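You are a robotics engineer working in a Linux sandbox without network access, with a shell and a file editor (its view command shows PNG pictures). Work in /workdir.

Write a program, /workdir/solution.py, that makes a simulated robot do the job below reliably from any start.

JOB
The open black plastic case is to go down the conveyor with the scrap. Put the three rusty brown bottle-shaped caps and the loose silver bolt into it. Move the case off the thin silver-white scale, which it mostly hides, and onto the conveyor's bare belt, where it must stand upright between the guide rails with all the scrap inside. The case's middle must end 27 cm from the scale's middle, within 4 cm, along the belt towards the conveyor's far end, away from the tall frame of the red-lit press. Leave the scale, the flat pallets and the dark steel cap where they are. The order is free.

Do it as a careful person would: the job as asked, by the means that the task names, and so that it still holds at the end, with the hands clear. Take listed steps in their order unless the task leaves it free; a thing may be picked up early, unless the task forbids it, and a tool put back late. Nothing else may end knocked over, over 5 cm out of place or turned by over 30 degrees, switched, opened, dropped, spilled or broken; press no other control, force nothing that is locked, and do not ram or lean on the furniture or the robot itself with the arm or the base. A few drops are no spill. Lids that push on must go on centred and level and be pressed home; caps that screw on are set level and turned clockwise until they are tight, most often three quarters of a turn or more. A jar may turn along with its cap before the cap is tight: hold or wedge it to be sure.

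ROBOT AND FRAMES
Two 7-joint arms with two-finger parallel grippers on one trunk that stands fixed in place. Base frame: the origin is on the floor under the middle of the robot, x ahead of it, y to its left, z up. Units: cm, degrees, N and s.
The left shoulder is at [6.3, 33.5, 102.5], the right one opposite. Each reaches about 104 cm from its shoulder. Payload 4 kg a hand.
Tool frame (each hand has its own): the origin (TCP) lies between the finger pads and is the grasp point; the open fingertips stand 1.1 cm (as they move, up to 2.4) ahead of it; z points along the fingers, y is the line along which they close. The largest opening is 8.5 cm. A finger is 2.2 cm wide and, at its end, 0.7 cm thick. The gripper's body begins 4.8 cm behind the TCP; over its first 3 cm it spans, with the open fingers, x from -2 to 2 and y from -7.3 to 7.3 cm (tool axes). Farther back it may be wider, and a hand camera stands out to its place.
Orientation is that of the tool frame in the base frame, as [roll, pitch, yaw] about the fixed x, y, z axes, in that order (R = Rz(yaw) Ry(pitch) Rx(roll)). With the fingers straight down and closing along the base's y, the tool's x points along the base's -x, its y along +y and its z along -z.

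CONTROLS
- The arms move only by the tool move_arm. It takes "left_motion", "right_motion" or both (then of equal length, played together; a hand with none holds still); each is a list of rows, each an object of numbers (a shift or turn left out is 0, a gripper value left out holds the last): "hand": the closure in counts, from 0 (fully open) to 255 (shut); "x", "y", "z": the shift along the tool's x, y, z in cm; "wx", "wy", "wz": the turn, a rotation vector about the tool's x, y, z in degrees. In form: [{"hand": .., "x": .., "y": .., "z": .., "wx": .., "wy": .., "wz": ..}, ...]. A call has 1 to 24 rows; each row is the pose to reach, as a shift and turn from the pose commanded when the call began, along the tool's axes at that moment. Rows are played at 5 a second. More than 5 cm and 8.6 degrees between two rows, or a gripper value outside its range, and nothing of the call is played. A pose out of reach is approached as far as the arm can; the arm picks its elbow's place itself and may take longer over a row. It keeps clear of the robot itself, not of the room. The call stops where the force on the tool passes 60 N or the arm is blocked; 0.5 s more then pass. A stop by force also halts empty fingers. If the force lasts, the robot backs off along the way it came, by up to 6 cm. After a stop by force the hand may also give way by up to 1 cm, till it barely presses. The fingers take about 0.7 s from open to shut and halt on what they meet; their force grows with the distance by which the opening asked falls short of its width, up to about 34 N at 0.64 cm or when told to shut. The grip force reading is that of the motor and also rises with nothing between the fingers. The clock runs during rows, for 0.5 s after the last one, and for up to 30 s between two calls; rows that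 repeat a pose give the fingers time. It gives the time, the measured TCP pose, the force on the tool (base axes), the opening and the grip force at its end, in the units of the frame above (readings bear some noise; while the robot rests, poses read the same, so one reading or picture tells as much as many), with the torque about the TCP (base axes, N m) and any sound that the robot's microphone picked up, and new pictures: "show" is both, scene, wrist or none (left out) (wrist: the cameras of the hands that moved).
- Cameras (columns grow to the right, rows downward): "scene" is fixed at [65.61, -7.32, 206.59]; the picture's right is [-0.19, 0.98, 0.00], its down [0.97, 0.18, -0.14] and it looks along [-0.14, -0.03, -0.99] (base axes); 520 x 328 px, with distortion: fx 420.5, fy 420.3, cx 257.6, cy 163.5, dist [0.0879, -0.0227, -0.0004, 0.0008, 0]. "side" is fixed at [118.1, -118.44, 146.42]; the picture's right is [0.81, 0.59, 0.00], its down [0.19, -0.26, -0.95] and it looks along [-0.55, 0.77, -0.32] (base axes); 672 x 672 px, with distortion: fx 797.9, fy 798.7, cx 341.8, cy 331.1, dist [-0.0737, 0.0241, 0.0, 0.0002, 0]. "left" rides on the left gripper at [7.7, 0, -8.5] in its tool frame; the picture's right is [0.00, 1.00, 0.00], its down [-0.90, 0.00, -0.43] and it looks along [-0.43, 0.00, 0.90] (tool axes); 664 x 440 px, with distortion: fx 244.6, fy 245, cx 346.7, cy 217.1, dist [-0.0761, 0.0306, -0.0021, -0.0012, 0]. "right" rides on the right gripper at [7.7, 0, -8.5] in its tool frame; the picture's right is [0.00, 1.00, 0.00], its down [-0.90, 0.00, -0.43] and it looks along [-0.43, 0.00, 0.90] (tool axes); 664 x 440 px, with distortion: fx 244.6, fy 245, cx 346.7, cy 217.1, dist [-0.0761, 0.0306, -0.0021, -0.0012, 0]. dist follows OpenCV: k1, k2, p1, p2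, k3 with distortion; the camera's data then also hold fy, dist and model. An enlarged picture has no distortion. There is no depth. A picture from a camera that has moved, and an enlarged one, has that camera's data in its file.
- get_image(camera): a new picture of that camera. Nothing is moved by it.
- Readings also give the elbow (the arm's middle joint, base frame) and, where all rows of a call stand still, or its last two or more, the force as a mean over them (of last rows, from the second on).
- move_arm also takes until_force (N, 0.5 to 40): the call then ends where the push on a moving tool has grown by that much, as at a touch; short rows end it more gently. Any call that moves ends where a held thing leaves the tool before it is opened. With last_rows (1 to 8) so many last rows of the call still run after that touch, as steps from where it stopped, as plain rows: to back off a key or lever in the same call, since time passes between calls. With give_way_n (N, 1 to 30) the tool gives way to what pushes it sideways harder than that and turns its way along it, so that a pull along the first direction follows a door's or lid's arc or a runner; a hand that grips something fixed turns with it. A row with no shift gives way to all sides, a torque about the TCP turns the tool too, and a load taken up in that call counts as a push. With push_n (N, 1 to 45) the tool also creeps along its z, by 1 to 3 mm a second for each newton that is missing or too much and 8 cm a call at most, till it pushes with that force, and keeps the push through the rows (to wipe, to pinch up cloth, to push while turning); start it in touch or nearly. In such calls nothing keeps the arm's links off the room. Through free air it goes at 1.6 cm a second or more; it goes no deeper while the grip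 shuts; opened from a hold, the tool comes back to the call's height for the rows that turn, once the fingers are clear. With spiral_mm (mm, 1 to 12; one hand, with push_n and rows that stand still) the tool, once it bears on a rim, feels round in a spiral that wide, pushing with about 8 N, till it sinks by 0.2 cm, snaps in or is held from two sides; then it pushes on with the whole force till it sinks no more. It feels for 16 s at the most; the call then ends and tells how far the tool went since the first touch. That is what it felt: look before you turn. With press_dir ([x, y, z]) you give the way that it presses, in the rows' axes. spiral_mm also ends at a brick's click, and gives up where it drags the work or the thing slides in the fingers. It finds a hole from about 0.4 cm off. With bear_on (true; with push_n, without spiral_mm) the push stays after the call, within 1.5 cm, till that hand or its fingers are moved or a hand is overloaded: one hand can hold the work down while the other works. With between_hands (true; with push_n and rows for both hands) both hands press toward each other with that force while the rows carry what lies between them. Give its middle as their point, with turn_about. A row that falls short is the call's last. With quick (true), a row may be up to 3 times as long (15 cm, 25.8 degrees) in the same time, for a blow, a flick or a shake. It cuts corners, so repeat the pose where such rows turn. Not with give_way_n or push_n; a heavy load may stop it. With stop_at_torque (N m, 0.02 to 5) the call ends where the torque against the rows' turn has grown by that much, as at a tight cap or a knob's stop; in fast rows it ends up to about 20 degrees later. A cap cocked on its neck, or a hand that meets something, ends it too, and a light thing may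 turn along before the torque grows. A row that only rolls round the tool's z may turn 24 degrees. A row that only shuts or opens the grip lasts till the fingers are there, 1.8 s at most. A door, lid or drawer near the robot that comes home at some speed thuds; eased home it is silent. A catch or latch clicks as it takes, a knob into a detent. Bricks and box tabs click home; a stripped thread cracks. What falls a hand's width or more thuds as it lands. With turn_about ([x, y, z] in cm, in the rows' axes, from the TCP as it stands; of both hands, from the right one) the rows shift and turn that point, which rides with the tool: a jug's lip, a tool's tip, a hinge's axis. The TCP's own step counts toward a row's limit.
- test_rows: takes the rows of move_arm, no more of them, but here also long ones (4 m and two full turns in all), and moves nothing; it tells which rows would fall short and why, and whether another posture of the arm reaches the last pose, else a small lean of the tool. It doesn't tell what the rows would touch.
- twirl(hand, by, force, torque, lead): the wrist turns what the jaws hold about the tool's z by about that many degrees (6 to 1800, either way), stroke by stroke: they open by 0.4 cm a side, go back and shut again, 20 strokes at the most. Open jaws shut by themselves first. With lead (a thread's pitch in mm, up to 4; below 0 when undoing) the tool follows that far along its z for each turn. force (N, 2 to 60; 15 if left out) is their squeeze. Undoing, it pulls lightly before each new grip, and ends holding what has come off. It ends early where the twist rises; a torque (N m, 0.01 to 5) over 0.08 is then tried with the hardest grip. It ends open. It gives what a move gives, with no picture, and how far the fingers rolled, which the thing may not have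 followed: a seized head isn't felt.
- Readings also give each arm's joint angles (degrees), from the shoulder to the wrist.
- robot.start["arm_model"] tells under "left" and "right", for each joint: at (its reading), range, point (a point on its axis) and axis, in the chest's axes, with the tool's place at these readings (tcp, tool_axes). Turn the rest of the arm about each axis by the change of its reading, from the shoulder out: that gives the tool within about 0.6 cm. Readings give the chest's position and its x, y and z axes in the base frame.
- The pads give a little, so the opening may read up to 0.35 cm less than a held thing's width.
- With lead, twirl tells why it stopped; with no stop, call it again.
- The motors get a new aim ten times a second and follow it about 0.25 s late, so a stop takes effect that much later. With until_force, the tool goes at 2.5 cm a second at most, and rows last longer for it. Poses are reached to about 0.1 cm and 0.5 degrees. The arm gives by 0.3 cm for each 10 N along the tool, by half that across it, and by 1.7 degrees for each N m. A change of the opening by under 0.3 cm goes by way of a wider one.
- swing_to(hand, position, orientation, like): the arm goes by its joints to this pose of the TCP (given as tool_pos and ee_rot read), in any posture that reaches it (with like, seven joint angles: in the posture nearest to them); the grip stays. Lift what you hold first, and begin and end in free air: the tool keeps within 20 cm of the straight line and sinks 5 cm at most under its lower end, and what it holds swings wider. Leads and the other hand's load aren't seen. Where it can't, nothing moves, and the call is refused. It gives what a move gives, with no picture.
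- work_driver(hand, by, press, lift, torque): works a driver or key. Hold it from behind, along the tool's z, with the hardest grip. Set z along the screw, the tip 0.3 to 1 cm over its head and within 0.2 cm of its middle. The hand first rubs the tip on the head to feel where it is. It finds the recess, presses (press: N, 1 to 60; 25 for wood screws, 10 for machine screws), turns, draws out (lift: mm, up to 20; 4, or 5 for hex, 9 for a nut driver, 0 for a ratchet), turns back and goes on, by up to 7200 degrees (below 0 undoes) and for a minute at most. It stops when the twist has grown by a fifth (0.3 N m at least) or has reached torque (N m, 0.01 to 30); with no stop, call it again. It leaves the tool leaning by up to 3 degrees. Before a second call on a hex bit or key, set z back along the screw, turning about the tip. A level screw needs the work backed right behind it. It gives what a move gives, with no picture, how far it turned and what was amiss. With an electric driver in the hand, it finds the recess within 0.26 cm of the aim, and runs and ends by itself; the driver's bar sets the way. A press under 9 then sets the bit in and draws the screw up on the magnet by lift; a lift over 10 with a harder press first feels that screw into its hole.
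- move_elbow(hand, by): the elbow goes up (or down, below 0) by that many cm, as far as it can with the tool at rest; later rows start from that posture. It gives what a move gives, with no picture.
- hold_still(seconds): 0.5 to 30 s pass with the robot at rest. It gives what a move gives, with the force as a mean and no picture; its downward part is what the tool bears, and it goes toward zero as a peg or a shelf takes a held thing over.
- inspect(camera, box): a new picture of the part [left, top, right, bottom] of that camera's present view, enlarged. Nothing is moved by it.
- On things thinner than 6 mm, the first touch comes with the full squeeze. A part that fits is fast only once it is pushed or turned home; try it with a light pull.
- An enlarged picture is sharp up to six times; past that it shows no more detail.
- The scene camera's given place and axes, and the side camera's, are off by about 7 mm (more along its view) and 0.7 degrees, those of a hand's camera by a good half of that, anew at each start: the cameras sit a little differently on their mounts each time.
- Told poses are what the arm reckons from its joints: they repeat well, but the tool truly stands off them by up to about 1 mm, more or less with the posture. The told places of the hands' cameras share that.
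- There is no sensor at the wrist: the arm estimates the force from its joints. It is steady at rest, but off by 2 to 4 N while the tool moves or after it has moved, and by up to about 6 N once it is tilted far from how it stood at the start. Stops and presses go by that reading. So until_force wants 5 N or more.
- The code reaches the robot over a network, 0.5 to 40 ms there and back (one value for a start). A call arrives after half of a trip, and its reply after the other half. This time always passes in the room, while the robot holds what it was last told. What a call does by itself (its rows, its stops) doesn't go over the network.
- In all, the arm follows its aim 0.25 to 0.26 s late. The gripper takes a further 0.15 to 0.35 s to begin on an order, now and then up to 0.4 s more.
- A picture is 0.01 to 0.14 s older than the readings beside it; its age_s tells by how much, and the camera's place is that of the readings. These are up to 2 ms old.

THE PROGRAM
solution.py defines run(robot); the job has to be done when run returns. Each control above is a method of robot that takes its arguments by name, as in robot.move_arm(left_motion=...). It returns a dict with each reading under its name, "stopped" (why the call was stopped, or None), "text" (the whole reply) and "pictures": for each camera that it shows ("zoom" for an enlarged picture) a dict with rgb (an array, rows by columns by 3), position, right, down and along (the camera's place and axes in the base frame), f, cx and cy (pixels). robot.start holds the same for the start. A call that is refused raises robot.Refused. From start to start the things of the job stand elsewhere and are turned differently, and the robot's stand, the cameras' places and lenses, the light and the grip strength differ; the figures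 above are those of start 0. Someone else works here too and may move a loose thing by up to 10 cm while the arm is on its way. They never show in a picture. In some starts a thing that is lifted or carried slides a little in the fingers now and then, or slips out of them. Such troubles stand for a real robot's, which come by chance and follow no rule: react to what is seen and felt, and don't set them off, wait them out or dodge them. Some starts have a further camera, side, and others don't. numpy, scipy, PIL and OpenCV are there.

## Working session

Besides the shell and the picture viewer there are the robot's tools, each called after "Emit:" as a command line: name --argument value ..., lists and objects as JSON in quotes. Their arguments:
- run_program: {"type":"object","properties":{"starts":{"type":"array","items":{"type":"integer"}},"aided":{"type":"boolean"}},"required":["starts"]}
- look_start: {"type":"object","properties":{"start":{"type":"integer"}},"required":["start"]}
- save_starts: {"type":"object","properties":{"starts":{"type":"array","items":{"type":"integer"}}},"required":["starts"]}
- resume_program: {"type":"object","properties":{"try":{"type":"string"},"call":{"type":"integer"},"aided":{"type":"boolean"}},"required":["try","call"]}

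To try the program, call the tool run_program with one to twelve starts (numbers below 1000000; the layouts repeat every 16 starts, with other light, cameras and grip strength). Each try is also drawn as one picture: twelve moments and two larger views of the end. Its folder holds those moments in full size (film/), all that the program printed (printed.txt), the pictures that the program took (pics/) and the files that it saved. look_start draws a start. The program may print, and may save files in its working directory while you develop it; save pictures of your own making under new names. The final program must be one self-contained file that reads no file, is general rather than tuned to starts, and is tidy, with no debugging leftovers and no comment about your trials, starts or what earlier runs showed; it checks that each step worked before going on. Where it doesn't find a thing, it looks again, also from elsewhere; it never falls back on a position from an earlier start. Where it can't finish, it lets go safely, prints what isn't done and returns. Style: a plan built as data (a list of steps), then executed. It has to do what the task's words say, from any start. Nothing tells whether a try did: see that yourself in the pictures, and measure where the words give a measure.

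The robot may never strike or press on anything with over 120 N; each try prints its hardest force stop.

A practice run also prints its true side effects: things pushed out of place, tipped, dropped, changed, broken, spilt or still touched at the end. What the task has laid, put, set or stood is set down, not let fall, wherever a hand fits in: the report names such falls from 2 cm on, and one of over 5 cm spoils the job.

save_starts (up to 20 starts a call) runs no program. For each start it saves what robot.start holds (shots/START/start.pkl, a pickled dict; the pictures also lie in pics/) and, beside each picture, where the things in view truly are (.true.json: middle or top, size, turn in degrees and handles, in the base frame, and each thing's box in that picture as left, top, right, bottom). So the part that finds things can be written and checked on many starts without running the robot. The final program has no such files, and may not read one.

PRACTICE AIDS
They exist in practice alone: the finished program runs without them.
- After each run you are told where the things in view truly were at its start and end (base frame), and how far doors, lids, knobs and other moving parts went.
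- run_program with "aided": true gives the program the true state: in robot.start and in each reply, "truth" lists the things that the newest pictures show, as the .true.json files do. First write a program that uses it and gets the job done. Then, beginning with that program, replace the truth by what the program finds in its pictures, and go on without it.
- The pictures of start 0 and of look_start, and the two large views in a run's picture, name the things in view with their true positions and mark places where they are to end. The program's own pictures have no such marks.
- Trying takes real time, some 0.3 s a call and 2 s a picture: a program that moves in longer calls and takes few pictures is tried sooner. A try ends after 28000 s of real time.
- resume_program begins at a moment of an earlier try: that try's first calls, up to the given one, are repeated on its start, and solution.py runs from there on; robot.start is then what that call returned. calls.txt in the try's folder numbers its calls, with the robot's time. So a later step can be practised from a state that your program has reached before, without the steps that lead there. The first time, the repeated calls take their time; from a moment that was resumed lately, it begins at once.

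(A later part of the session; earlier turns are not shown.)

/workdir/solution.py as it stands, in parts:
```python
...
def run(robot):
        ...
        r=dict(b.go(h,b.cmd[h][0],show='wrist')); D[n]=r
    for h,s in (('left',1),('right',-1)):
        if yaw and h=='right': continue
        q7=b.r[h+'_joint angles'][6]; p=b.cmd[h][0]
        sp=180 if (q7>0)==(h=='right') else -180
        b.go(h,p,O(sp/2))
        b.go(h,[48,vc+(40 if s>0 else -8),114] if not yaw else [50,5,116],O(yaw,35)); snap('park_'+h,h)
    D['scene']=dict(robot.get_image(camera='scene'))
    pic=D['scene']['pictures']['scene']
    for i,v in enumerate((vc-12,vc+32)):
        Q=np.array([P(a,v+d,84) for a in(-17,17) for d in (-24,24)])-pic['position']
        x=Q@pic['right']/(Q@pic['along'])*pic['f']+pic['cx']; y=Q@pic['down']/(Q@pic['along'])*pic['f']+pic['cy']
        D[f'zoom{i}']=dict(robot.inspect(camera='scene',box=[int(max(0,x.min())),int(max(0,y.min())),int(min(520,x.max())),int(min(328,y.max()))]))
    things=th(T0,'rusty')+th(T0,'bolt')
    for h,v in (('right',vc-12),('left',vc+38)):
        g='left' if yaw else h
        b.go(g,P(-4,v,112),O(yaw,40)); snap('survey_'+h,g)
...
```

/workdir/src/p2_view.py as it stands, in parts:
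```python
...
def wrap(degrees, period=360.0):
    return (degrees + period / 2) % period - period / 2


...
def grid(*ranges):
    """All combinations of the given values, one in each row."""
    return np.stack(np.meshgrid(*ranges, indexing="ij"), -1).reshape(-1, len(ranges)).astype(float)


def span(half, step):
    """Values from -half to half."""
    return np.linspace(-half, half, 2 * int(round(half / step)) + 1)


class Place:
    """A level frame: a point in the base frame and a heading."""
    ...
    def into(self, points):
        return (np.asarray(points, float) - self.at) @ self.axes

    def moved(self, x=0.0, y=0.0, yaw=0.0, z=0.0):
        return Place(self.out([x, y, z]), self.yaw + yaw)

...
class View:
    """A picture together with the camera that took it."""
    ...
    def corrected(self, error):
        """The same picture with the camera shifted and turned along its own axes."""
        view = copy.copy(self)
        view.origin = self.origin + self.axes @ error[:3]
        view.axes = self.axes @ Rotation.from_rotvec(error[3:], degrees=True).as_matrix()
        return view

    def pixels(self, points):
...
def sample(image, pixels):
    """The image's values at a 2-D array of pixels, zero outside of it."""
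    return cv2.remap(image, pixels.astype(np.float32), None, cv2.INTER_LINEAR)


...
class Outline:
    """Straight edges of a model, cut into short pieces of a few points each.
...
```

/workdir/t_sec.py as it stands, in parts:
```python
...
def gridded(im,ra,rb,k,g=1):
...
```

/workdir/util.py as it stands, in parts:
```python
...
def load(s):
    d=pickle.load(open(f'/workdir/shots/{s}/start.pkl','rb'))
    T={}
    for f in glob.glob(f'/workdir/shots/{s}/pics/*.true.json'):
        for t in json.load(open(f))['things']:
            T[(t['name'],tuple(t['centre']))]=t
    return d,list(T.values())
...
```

View /workdir/v/a.png

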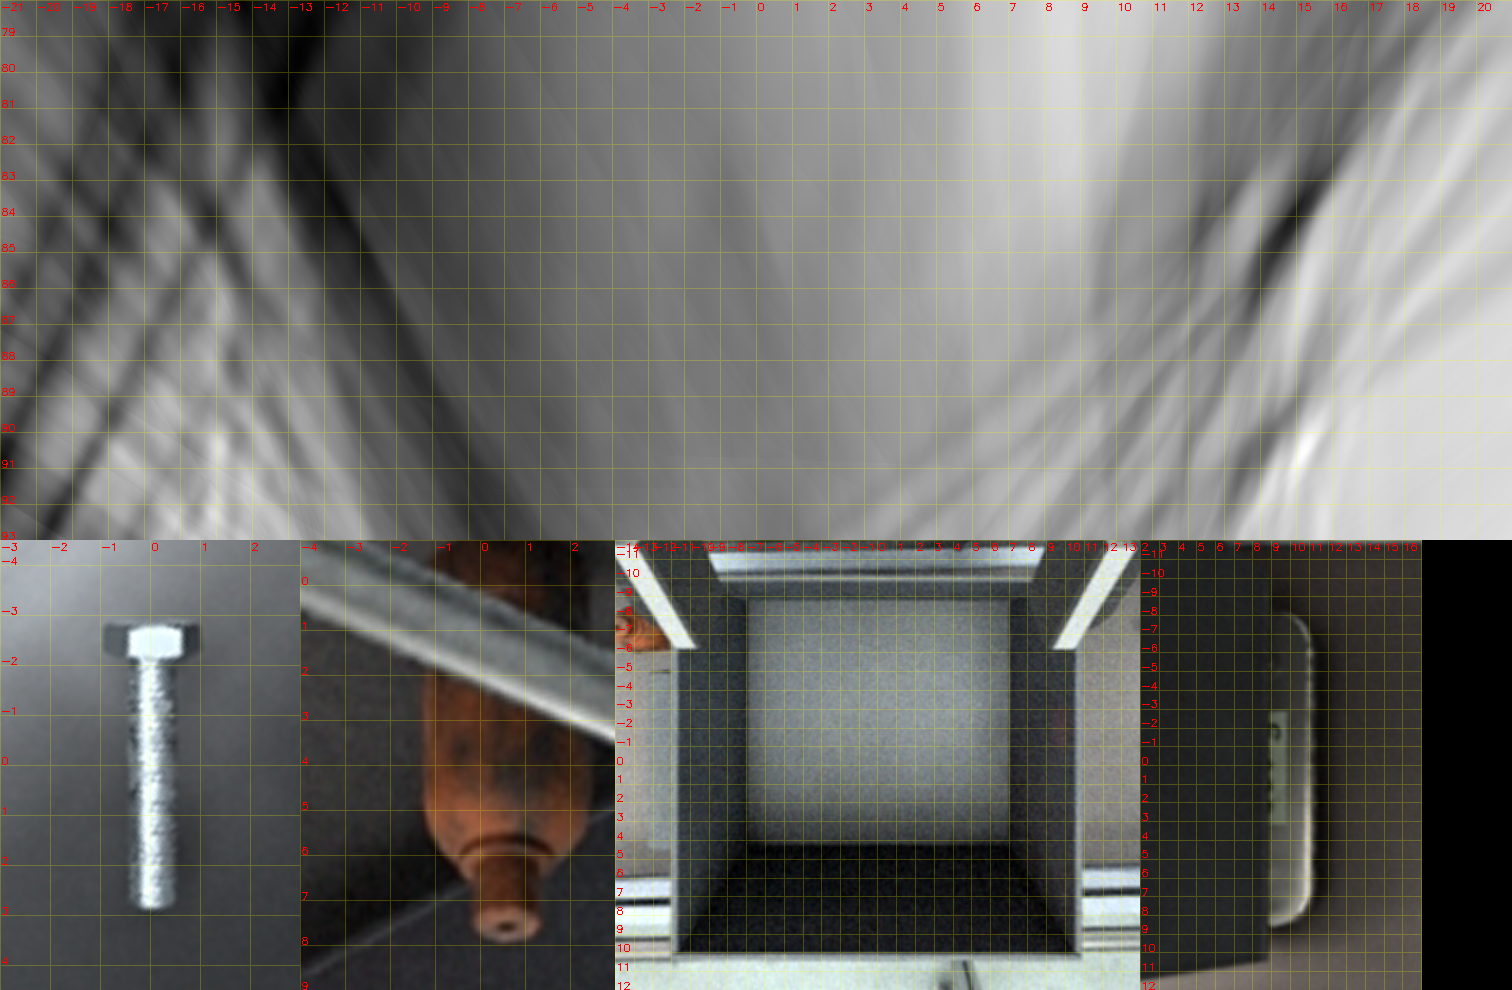

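```bash
cd /workdir
cat > src/p1_head.py <<'E'
"""Puts the scrap into the open case and moves the case off the scale, along the conveyor.

The scene camera finds the conveyor and the case roughly; the hand cameras, calibrated on their own
finger pads, measure everything closely. From that model a plan is built as a list of steps and then
executed. Each step looks before it acts and checks its result; after a surprise the robot looks
over the belt again and plans anew. Lengths are in cm, angles in degrees.
"""

import copy
from dataclasses import dataclass, field, replace

import cv2
import numpy as np
from scipy import ndimage
from scipy.optimize import least_squares
from scipy.spatial.transform import Rotation

# The conveyor's frame has x across the belt and y along it, towards the far end.
BELT_Z, BELT_HALF = 83.5, 13.0
RAIL_X, RAIL_UP, RAIL_RADIUS = 15.0, 6.7, 0.6
CASE_HALF, CASE_HEIGHT, WALL = np.array([10.25, 10.95]), 13.5, 0.4
SCALE_HALF, SCALE_HEIGHT = np.array([8.5, 11.0]), 1.8
PALLET_HALF, PALLET_HEIGHT, PIN_RADIUS, PIN_HEIGHT = np.array([10.0, 6.0]), 2.0, 1.4, 5.5
CAP_RADIUS, CAP_BODY, CAP_HEIGHT = 1.82, 5.0, 7.8
CAP_PROFILE = ((0.0, CAP_RADIUS), (CAP_BODY, CAP_RADIUS), (5.9, 1.4), (CAP_HEIGHT, 0.72))
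BOLT_HALF, BOLT_RADIUS, BOLT_HEAD = 2.9, 0.5, 0.87
CAP_COUNT = 3
GOAL_DISTANCE = 27.0

OPEN = 8.5
HAND_LENGTH, UPPER_ARM, FOREARM = 31.0, 42.07, 31.4
FINGERS_DOWN = np.diag([1.0, -1.0, -1.0])
UP = np.array([0.0, 0.0, 1.0])
CAMERA_AT = np.array([7.68, 0.0, -8.43])
CAMERA_AXES = np.array([[0, 1, 0], [-0.9027, 0, -0.4303], [-0.4303, 0, 0.9027]]).T


class Setback(Exception):
    """A step didn't go as planned."""
E
cat > src/p3_find.py <<'E'


# ---------------------------------------------------------------- finding the fixtures

def rectangle(half, z, brighter=0, corner=0.3):
    """The edges of a level rectangle; brighter is 1 for outside, -1 for inside and 0 for unknown."""
    x, y = half
    side = brighter or 1
    return [edge for s in (-1, 1) for edge in (
        ((s * x, corner - y, z), (s * x, y - corner, z), (s * side, 0, 0), bool(brighter)),
        ((corner - x, s * y, z), (x - corner, s * y, z), (0, s * side, 0), bool(brighter)))]


PADS = Outline([edge for s in (-1, 1) for edge in (
    ((1.1, s * 4.43, -2.5), (1.1, s * 4.43, 0.7), (0, s, 0), True),
    ((1.1, s * 4.99, -2.5), (1.1, s * 4.99, -0.4), (0, -s, 0), True),
    ((-1.1, s * 4.3, -2.4), (-1.1, s * 4.3, 0.6), (-1, 0, 0), True),
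    ((-0.8, s * 4.3, 1.12), (0.8, s * 4.3, 1.12), (0, 0, 1), True),
    ((0.75, s * 4.5, -2.65), (0.75, s * 4.7, -2.65), (1, 0, 0), True),
    ((0.75, s * 4.7, -2.65), (0.75, s * 4.9, -2.65), (1, 0, 0), True))], 0.6)
BELT_EDGES = Outline([((s * x, -70, z), (s * x, 70, z), (s * side, 0, 0), True) for s in (-1, 1)
                      for x, z, side in ((BELT_HALF, 0.2, 1), (14.6, 0.3, -1), (15.4, 0.3, 1))], 14)
CASE_RIM = Outline(rectangle(CASE_HALF, CASE_HEIGHT) + rectangle(CASE_HALF - WALL, CASE_HEIGHT, 1), 3)
PALLET_TOP = Outline(rectangle(PALLET_HALF, PALLET_HEIGHT), 3)
SCALE_TOP = Outline(rectangle(SCALE_HALF - 0.1, SCALE_HEIGHT - 0.2, corner=2), 3)
NO_SHIFT = np.zeros((1, 3))


def mount_error(picture):
    """How a hand's camera sits off its given place, from the open finger pads, and how well they showed."""
    view, tool = View(picture), Place([0, 0, 0])
    view.origin, view.axes = CAMERA_AT, CAMERA_AXES
    shifts = grid(*[span(1.35, 0.15)] * 3)
    rough = np.r_[-shifts[PADS.scores(view, tool, shifts, gap=3, full=0.4).argmax()] @ view.axes, 0, 0, 0]
    error = rough + PADS.fit(lambda change: [(view.corrected(rough + change), tool)], [0.5] * 3 + [0.3] * 3)
    return error, PADS.scores(view.corrected(error), tool, NO_SHIFT, gap=1, full=0.2)[0]


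def locate(outline, views, near, across, along, turns=(0,), step=0.25):
    """The place around near where the outline shows best in the views, and its score there."""
    shifts, best = grid(span(across, step), span(along, step), [0]), (-np.inf, near)
    for yaw in turns:
        place = near.moved(yaw=yaw)
        scores = sum(outline.scores(view, place, shifts) for view in views)
        if scores.max() > best[0]:
            best = scores.max(), place.moved(*shifts[scores.argmax(), :2])
    change = outline.fit(lambda c: [(view, best[1].moved(*c)) for view in views], [1, 1, 3], reaches=(3, 2))
    place = best[1].moved(*change)
    return place, max(outline.scores(view, place, NO_SHIFT)[0] for view in views)


def warmth(view):
    """From -1 to 1, how much redder each pixel is than the picture's middle colour: the belt is brownish."""
    redness = view.tone[..., 0] - view.tone[..., 1:].mean(2)
    return np.tanh((cv2.blur(redness, (3, 3)) - np.median(redness) - 0.045) / 0.03)


def find_belt(view):
    """The conveyor's frame from the scene picture, with x pointing away from the robot."""
    shifts, surface = grid(np.arange(30, 105, 0.5), [0], [0]), grid(span(11, 5.5), span(70, 7), [0])
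    warm, best = warmth(view), (-np.inf, None)
    for yaw in np.arange(-120.0, 121.0):
        place = Place([0, 0, BELT_Z], yaw)
        scores = (BELT_EDGES.scores(view, place, shifts, full=0.3)
                  + sample(warm, view.pixels(place.out(surface + shifts[:, None]))).mean(1))
        if scores.max() > best[0]:
            best = scores.max(), place.moved(shifts[scores.argmax(), 0])
    return refit_belt([view], best[1], 2.0)


def refit_belt(views, belt, across):
    place, score = locate(BELT_EDGES, views, belt, across, 0, span(1.5, 0.3), step=0.2)
    return place.moved(y=place.into(belt.at)[1]), score


def spot_case(view, belt):
    """The case's rough place in the scene picture: the dark patch on the belt with a square rim."""
    place = belt.moved(z=SCALE_HEIGHT)
    shifts = grid(span(5, 0.5), span(80, 0.5), [0])
    mouth = view.pixels(place.out(grid(span(9, 3), span(10, 1), [CASE_HEIGHT]) + shifts[:, None]))
    dark = np.tanh((np.median(view.grey) - view.grey - 0.1) / 0.2)
    scores = CASE_RIM.scores(view, place, shifts) + 0.3 * sample(dark - warmth(view), mouth).mean(1)
    return place.moved(*shifts[scores.argmax(), :2]), scores.max()


def runs_on(view, belt, case):
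    """Whether the long bare stretch of belt, where the case is to go, lies on the belt frame's +y side of it."""
    middle = belt.into(case.at)[1]
    bare = [sample(warmth(view), view.pixels(belt.out(grid(span(7, 1), middle + s * np.arange(24, 50), [0])))[None])
            for s in (1, -1)]
    return bare[0].mean() > bare[1].mean()


def find_pallets(views, belt, case):
    """The pallets that the views show from above."""
    pallets, surface = [], grid(span(8, 4), [-4, 4], [PALLET_HEIGHT])
    for view in views:
        place = belt.moved(y=belt.into(view.origin)[1])
        shifts = grid(span(5, 0.33), span(34, 0.33), [0])
        scores = PALLET_TOP.scores(view, place, shifts, gap=2)
        scores[abs(shifts[:, 1] - place.into(case.at)[1]) < CASE_HALF[1] + 14] = 0
        while scores.max() > 0.45:
            shift = shifts[scores.argmax()]
            pallets.append((scores.max() - abs(shift[1]) / 100, view, place.moved(*shift[:2])))
            scores[abs(shifts[:, 1] - shift[1]) < 2 * PALLET_HALF[1] + 1] = 0
    kept = []
    for _, view, place in sorted(pallets, key=lambda entry: -entry[0]):
        if all(abs(other.into(place.at)[1]) > 2 * PALLET_HALF[1] + 1 for other in kept):
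            kept.append(locate(PALLET_TOP, [view], place, 0.5, 0.5, span(4, 2))[0])
    return kept
E
cat > tl.py <<'E'
import glob,pickle,time,sys
exec(''.join(open(f).read() for f in sorted(glob.glob('/workdir/src/p*.py'))))
from util import sheet,load
import util
def truth(T):
    c=[t for t in T if 'bin' in t['name']][0]; cv=[t for t in T if 'side conv' in t['name']][0]
    belt=Place([*cv['centre'][:2],83.5],cv['yaw']).moved(8.0); belt=belt.moved(y=belt.into([0,0,0])[1])
    return belt,Place([*c['centre'][:2],85.3],c['yaw']).moved(y=.9)
def starts(): return sorted(int(f.split('/')[-1]) for f in glob.glob('/workdir/shots/*'))
def flat(v,place,ax,ra,rb,k):
    A,B=np.meshgrid(np.arange(*ra,1/k),np.arange(*rb,1/k)); P=np.zeros(A.shape+(3,)); P[...,ax[0]]=A; P[...,ax[1]]=B
    return cv2.remap(v.rgb,v.pixels(place.out(P)).astype(np.float32),None,cv2.INTER_CUBIC)[:,:,::-1].copy()
def datasets():
    C=pickle.load(open('/workdir/cal.pkl','rb'))
    for f in sorted(glob.glob('runs/00[67]*/data.pkl')):
        D=pickle.load(open(f,'rb')); V={}
        for k,r in D.items():
            for h in('left','right'):
                if h in r['pictures'] and (f,h) in C and k!='start':
                    v=View(r['pictures'][h]).corrected(C[f,h]); v.clear[245:,:280]=0; v.clear[245:,410:]=0; v.clear[365:]=0; V[k]=v
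        T={}
        for r in D.values():
            for t in r['truth']: T[t['name'],tuple(t['centre'])]=t
        yield f[9:-9],D,V,list(T.values())
np.set_printoptions(precision=2,suppress=True,linewidth=200)
def err(p,q): return np.r_[q.into(p.at)[:2],wrap(p.yaw-q.yaw)]
E
cat > t_scene.py <<'E'
from tl import *
A=[]
for s in starts():
    d,T=load(s); B,C=truth(T); v=View(d['pictures']['scene']); t=time.time()
    b,sc=find_belt(v); c,cs=spot_case(v,b); on=runs_on(v,b,c)
    m=b.into(c.at)[1]; bare=[sample(warmth(v), v.pixels(b.out(grid(span(7, 1), m + s * np.arange(24, 50), [0])))[None]).mean() for s in (1, -1)]
    a=np.r_[err(b,B)[[0,2]],sc,err(c,C)[:2],cs,bare,bare[0]-bare[1],time.time()-t]; A.append(a)
    if abs(a[0])>3 or abs(a[1])>1.5 or abs(a[3:5]).max()>3 or a[8]<.3: print(s,a)
A=np.array(A); print(len(A)); print(A.min(0)); print(A.mean(0)); print(A.max(0))
E
python3 t_scene.py
cat > t_fix.py <<'E'
from tl import *
for n,D,V,T in datasets():
    B,C=truth(T); t=time.time()
    sv=[V['survey_left'],V['survey_right'],V['case']]
    b,s=refit_belt(sv,B.moved(1.7,0,.8),3.5); t1=time.time()-t; t=time.time()
    c,cs=locate(CASE_RIM,[V['case']],C.moved(1.6,-2.1,.7),4,4,span(3,1.5)); t2=time.time()-t; t=time.time()
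    c2,cs2=locate(CASE_RIM,[V['survey_right']],C.moved(1.6,-2.1,.7),4,4,span(3,1.5)); t=time.time()
    P=find_pallets(sv[:2],b,c); t3=time.time()-t
    print(n,err(b,B),round(s,2),'case',err(c,C),round(cs,2),err(c2,C),round(cs2,2),'pal',*sorted([err(p,C).round(1) for p in P],key=lambda e:e[1]),np.array([t1,t2,t3]))
E
python3 t_fix.py
```

```text
3 [-1.93  1.19  0.69 -3.7   1.07  1.29  0.78 -0.07  0.85  1.18]
4 [ 1.23  1.8   0.87  0.86  0.5   1.43  0.81 -0.04  0.85  1.2 ]
5 [-0.55  1.88  0.68 -0.02  0.17  1.46  0.82 -0.04  0.86  1.32]
7 [-2.54  2.13  0.65 -1.4  -1.18  1.43  0.85  0.    0.85  1.33]
8 [-1.29  1.9   0.53 -1.21  0.9   1.32  0.27  0.01  0.26  1.3 ]
11 [ 0.33  1.5   0.74  0.6  -0.29  1.41  0.84 -0.09  0.93  1.2 ]
13 [-0.41  1.59  0.79  0.37  1.28  1.32  0.87 -0.01  0.89  1.23]
18 [ 0.78  1.68  0.65  0.87 -0.29  1.36  0.85 -0.16  1.01  1.19]
19 [ 0.88  1.61  0.59  0.26  0.79  1.29  0.84 -0.09  0.93  1.18]
20 [ 0.69  1.24  0.61  0.5   3.85  1.42  0.8  -0.08  0.87  1.28]
22 [ 0.69  1.19  0.53  0.47  5.14  1.32  0.83 -0.15  0.98  1.27]
23 [ 0.3   1.82  0.7   0.73 -0.11  1.44  0.83 -0.06  0.89  1.15]
26 [-1.07  1.82  0.63 -0.33  1.36  1.47  0.83 -0.11  0.94  1.18]
29 [-1.81  1.74  0.44 -3.43  0.66  1.37  0.86 -0.05  0.91  1.18]
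31 [ 1.58  1.79  0.76  1.42  0.12  1.4   0.83 -0.04  0.87  1.17]
36
[-2.54  0.44  0.37 -3.7  -1.44  1.23  0.27 -0.22  0.26  1.15]
[-0.01  1.33  0.66 -0.26  0.67  1.39  0.82 -0.06  0.88  1.26]
[2.06 2.13 0.87 1.43 5.14 1.52 0.91 0.01 1.09 1.69]
start3 [ 0.27 -0.04  1.45] 0.35 case [ 0.13 -0.08  0.21] 0.64 [ 0.17 -0.09 -0.03] 0.6 pal [  5.6 -32.1   1. ] [ 3.2 60.9  1. ] [0.05 0.13 0.11]
start8 [ 0.71 -0.02  1.26] 0.43 case [ 0.19 -0.07 -0.08] 0.64 [ 0.21 -0.1   0.01] 0.58 pal [  5.8 -32.2   1.2] [ 3.8 60.8  1.1] [0.05 0.1  0.11]
start14 [ 0.15 -0.04  1.43] 0.39 case [ 0.09 -0.13  0.3 ] 0.73 [ 0.39 -0.2  -0.44] 0.58 pal [  5.5 -32.2   0.5] [ 1.1 60.7  1.4] [0.05 0.1  0.11]
start15 [ 0.22 -0.03  1.07] 0.37 case [-0.77 -0.54 -0.06] 0.42 [-0.18 -0.04  0.47] 0.59 pal [  5.2 -31.8   1.1] [ 3.9 49.   2. ] [0.05 0.1  0.12]
start16 [ 0.41 -0.03  1.19] 0.38 case [-0.02 -0.01  0.  ] 0.77 [ 0.   -0.03  0.09] 0.67 pal [  2.7 -32.2   1.3] [ 1.3 35.7  1. ] [ 0.7 60.9  1.3] [0.05 0.1  0.13]
start17 [ 0.64 -0.02  1.34] 0.41 case [0.13 0.05 0.01] 0.69 [0.23 0.04 0.12] 0.64 pal [  5.7 -32.1   1.1] [ 3.6 60.9  0.8] [0.05 0.1  0.11]
start20 [ 0.36 -0.03  1.23] 0.4 case [-0.03 -0.02 -0.24] 0.69 [-0.03 -0.05 -0.08] 0.65 pal [  3.2 -32.1   1.1] [ 3.4 60.8  1.1] [0.04 0.1  0.11]
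start21 [ 0.46 -0.02  1.04] 0.46 case [ 0.09 -0.07 -0.06] 0.68 [ 0.1  -0.09 -0.03] 0.65 pal [  5.6 -32.2   1.1] [ 4.2 39.5  0.7] [ 3.2 61.   1.4] [0.05 0.1  0.13]
start22 [ 0.29 -0.03  1.1 ] 0.37 case [-0.07  0.02 -0.06] 0.71 [-0.45 -0.02  0.03] 0.56 pal [  5.3 -32.    1. ] [ 3.3 48.9  2. ] [0.04 0.09 0.12]
start23 [-0.18 -0.04  1.21] 0.39 case [-0.23  0.17  0.17] 0.69 [-0.24  0.17  0.24] 0.62 pal [  5.1 -31.8   1.4] [ 3.5 49.1  1.5] [ 3.1 65.2  1.5] [0.05 0.1  0.12]
start26 [ 0.27 -0.03  1.35] 0.4 case [ 0.08 -0.02 -0.03] 0.69 [ 0.07 -0.   -0.01] 0.64 pal [  5.5 -32.1   0.8] [ 3.4 60.9  1.4] [0.05 0.09 0.1 ]
start27 [ 0.23 -0.03  1.13] 0.35 case [-0.04  0.02  0.02] 0.77 [-0.06 -0.02  0.07] 0.66 pal [  3.1 -32.1   1.3] [ 1.1 61.2  1. ] [0.04 0.09 0.11]
start29 [ 0.01 -0.04  1.26] 0.43 case [0.01 0.03 0.11] 0.74 [ 0.08 -0.1  -0.84] 0.57 pal [  5.3 -32.    0.9] [ 1.1 60.9  0.9] [0.05 0.1  0.15]
start9 [ 0.34 -0.02  1.04] 0.41 case [-0.05 -0.1  -0.25] 0.68 [ 0.   -0.08 -0.09] 0.65 pal [  5.3 -32.    0.6] [ 4.1 37.8  1.1] [ 3.6 60.9  1.3] [0.05 0.1  0.13]
```

```bash
cd /workdir
python3 - <<'E'
from tl import *
from t_sec import gridded
k=36; ra=(-21,21); rb=(80,93); U,Z=np.meshgrid(np.arange(*ra,1/k),np.arange(*rb,1/k)); S=0;N=0
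for n,D,V,T in datasets():
    B,C=truth(T)
    b,s=refit_belt(list(V.values()),B.moved(0,0,1.2),1.5); print(n,err(b,B),b.into(C.at)[0].round(2),end='; ')
    for _,v in V.items():
        y=b.into(v.origin)[1]; I=[]
        if abs(y-b.into(C.at)[1])<16: continue
        for dy in(-3,0,3):
            px=v.pixels(b.out(np.dstack([U,U*0+y+dy,Z-83.5]))); I.append(np.where(sample(v.clear,px)>.99,sample(v.grey,px),np.nan))
        I=np.median(I,0); ok=~np.isnan(I); S=S+np.where(ok,I,0); N=N+ok
im=cv2.normalize(S/N,None,0,255,cv2.NORM_MINMAX).astype(np.uint8); cv2.imwrite('v/a.png',gridded(np.dstack([im]*3),ra,rb,k))
E
```

```text
start3 [0.3  0.01 1.39] -0.07; start8 [0.62 0.01 1.24] -0.42; start14 [0.12 0.   1.4 ] -0.21; start15 [0.22 0.   1.04] -0.13; start16 [0.4  0.01 1.18] 2.61; start17 [0.48 0.01 1.3 ] -0.32; start20 [0.35 0.01 1.25] -0.23; start21 [0.39 0.01 1.02] -0.36; start22 [0.3  0.01 1.11] -0.13; start23 [-0.15 -0.    1.17] 0.13; start26 [0.21 0.   1.33] -0.21; start27 [0.22 0.   1.15] 2.2; start29 [0.  0.  1.2] -0.05; start9 [0.33 0.01 1.12] -0.24; 
```

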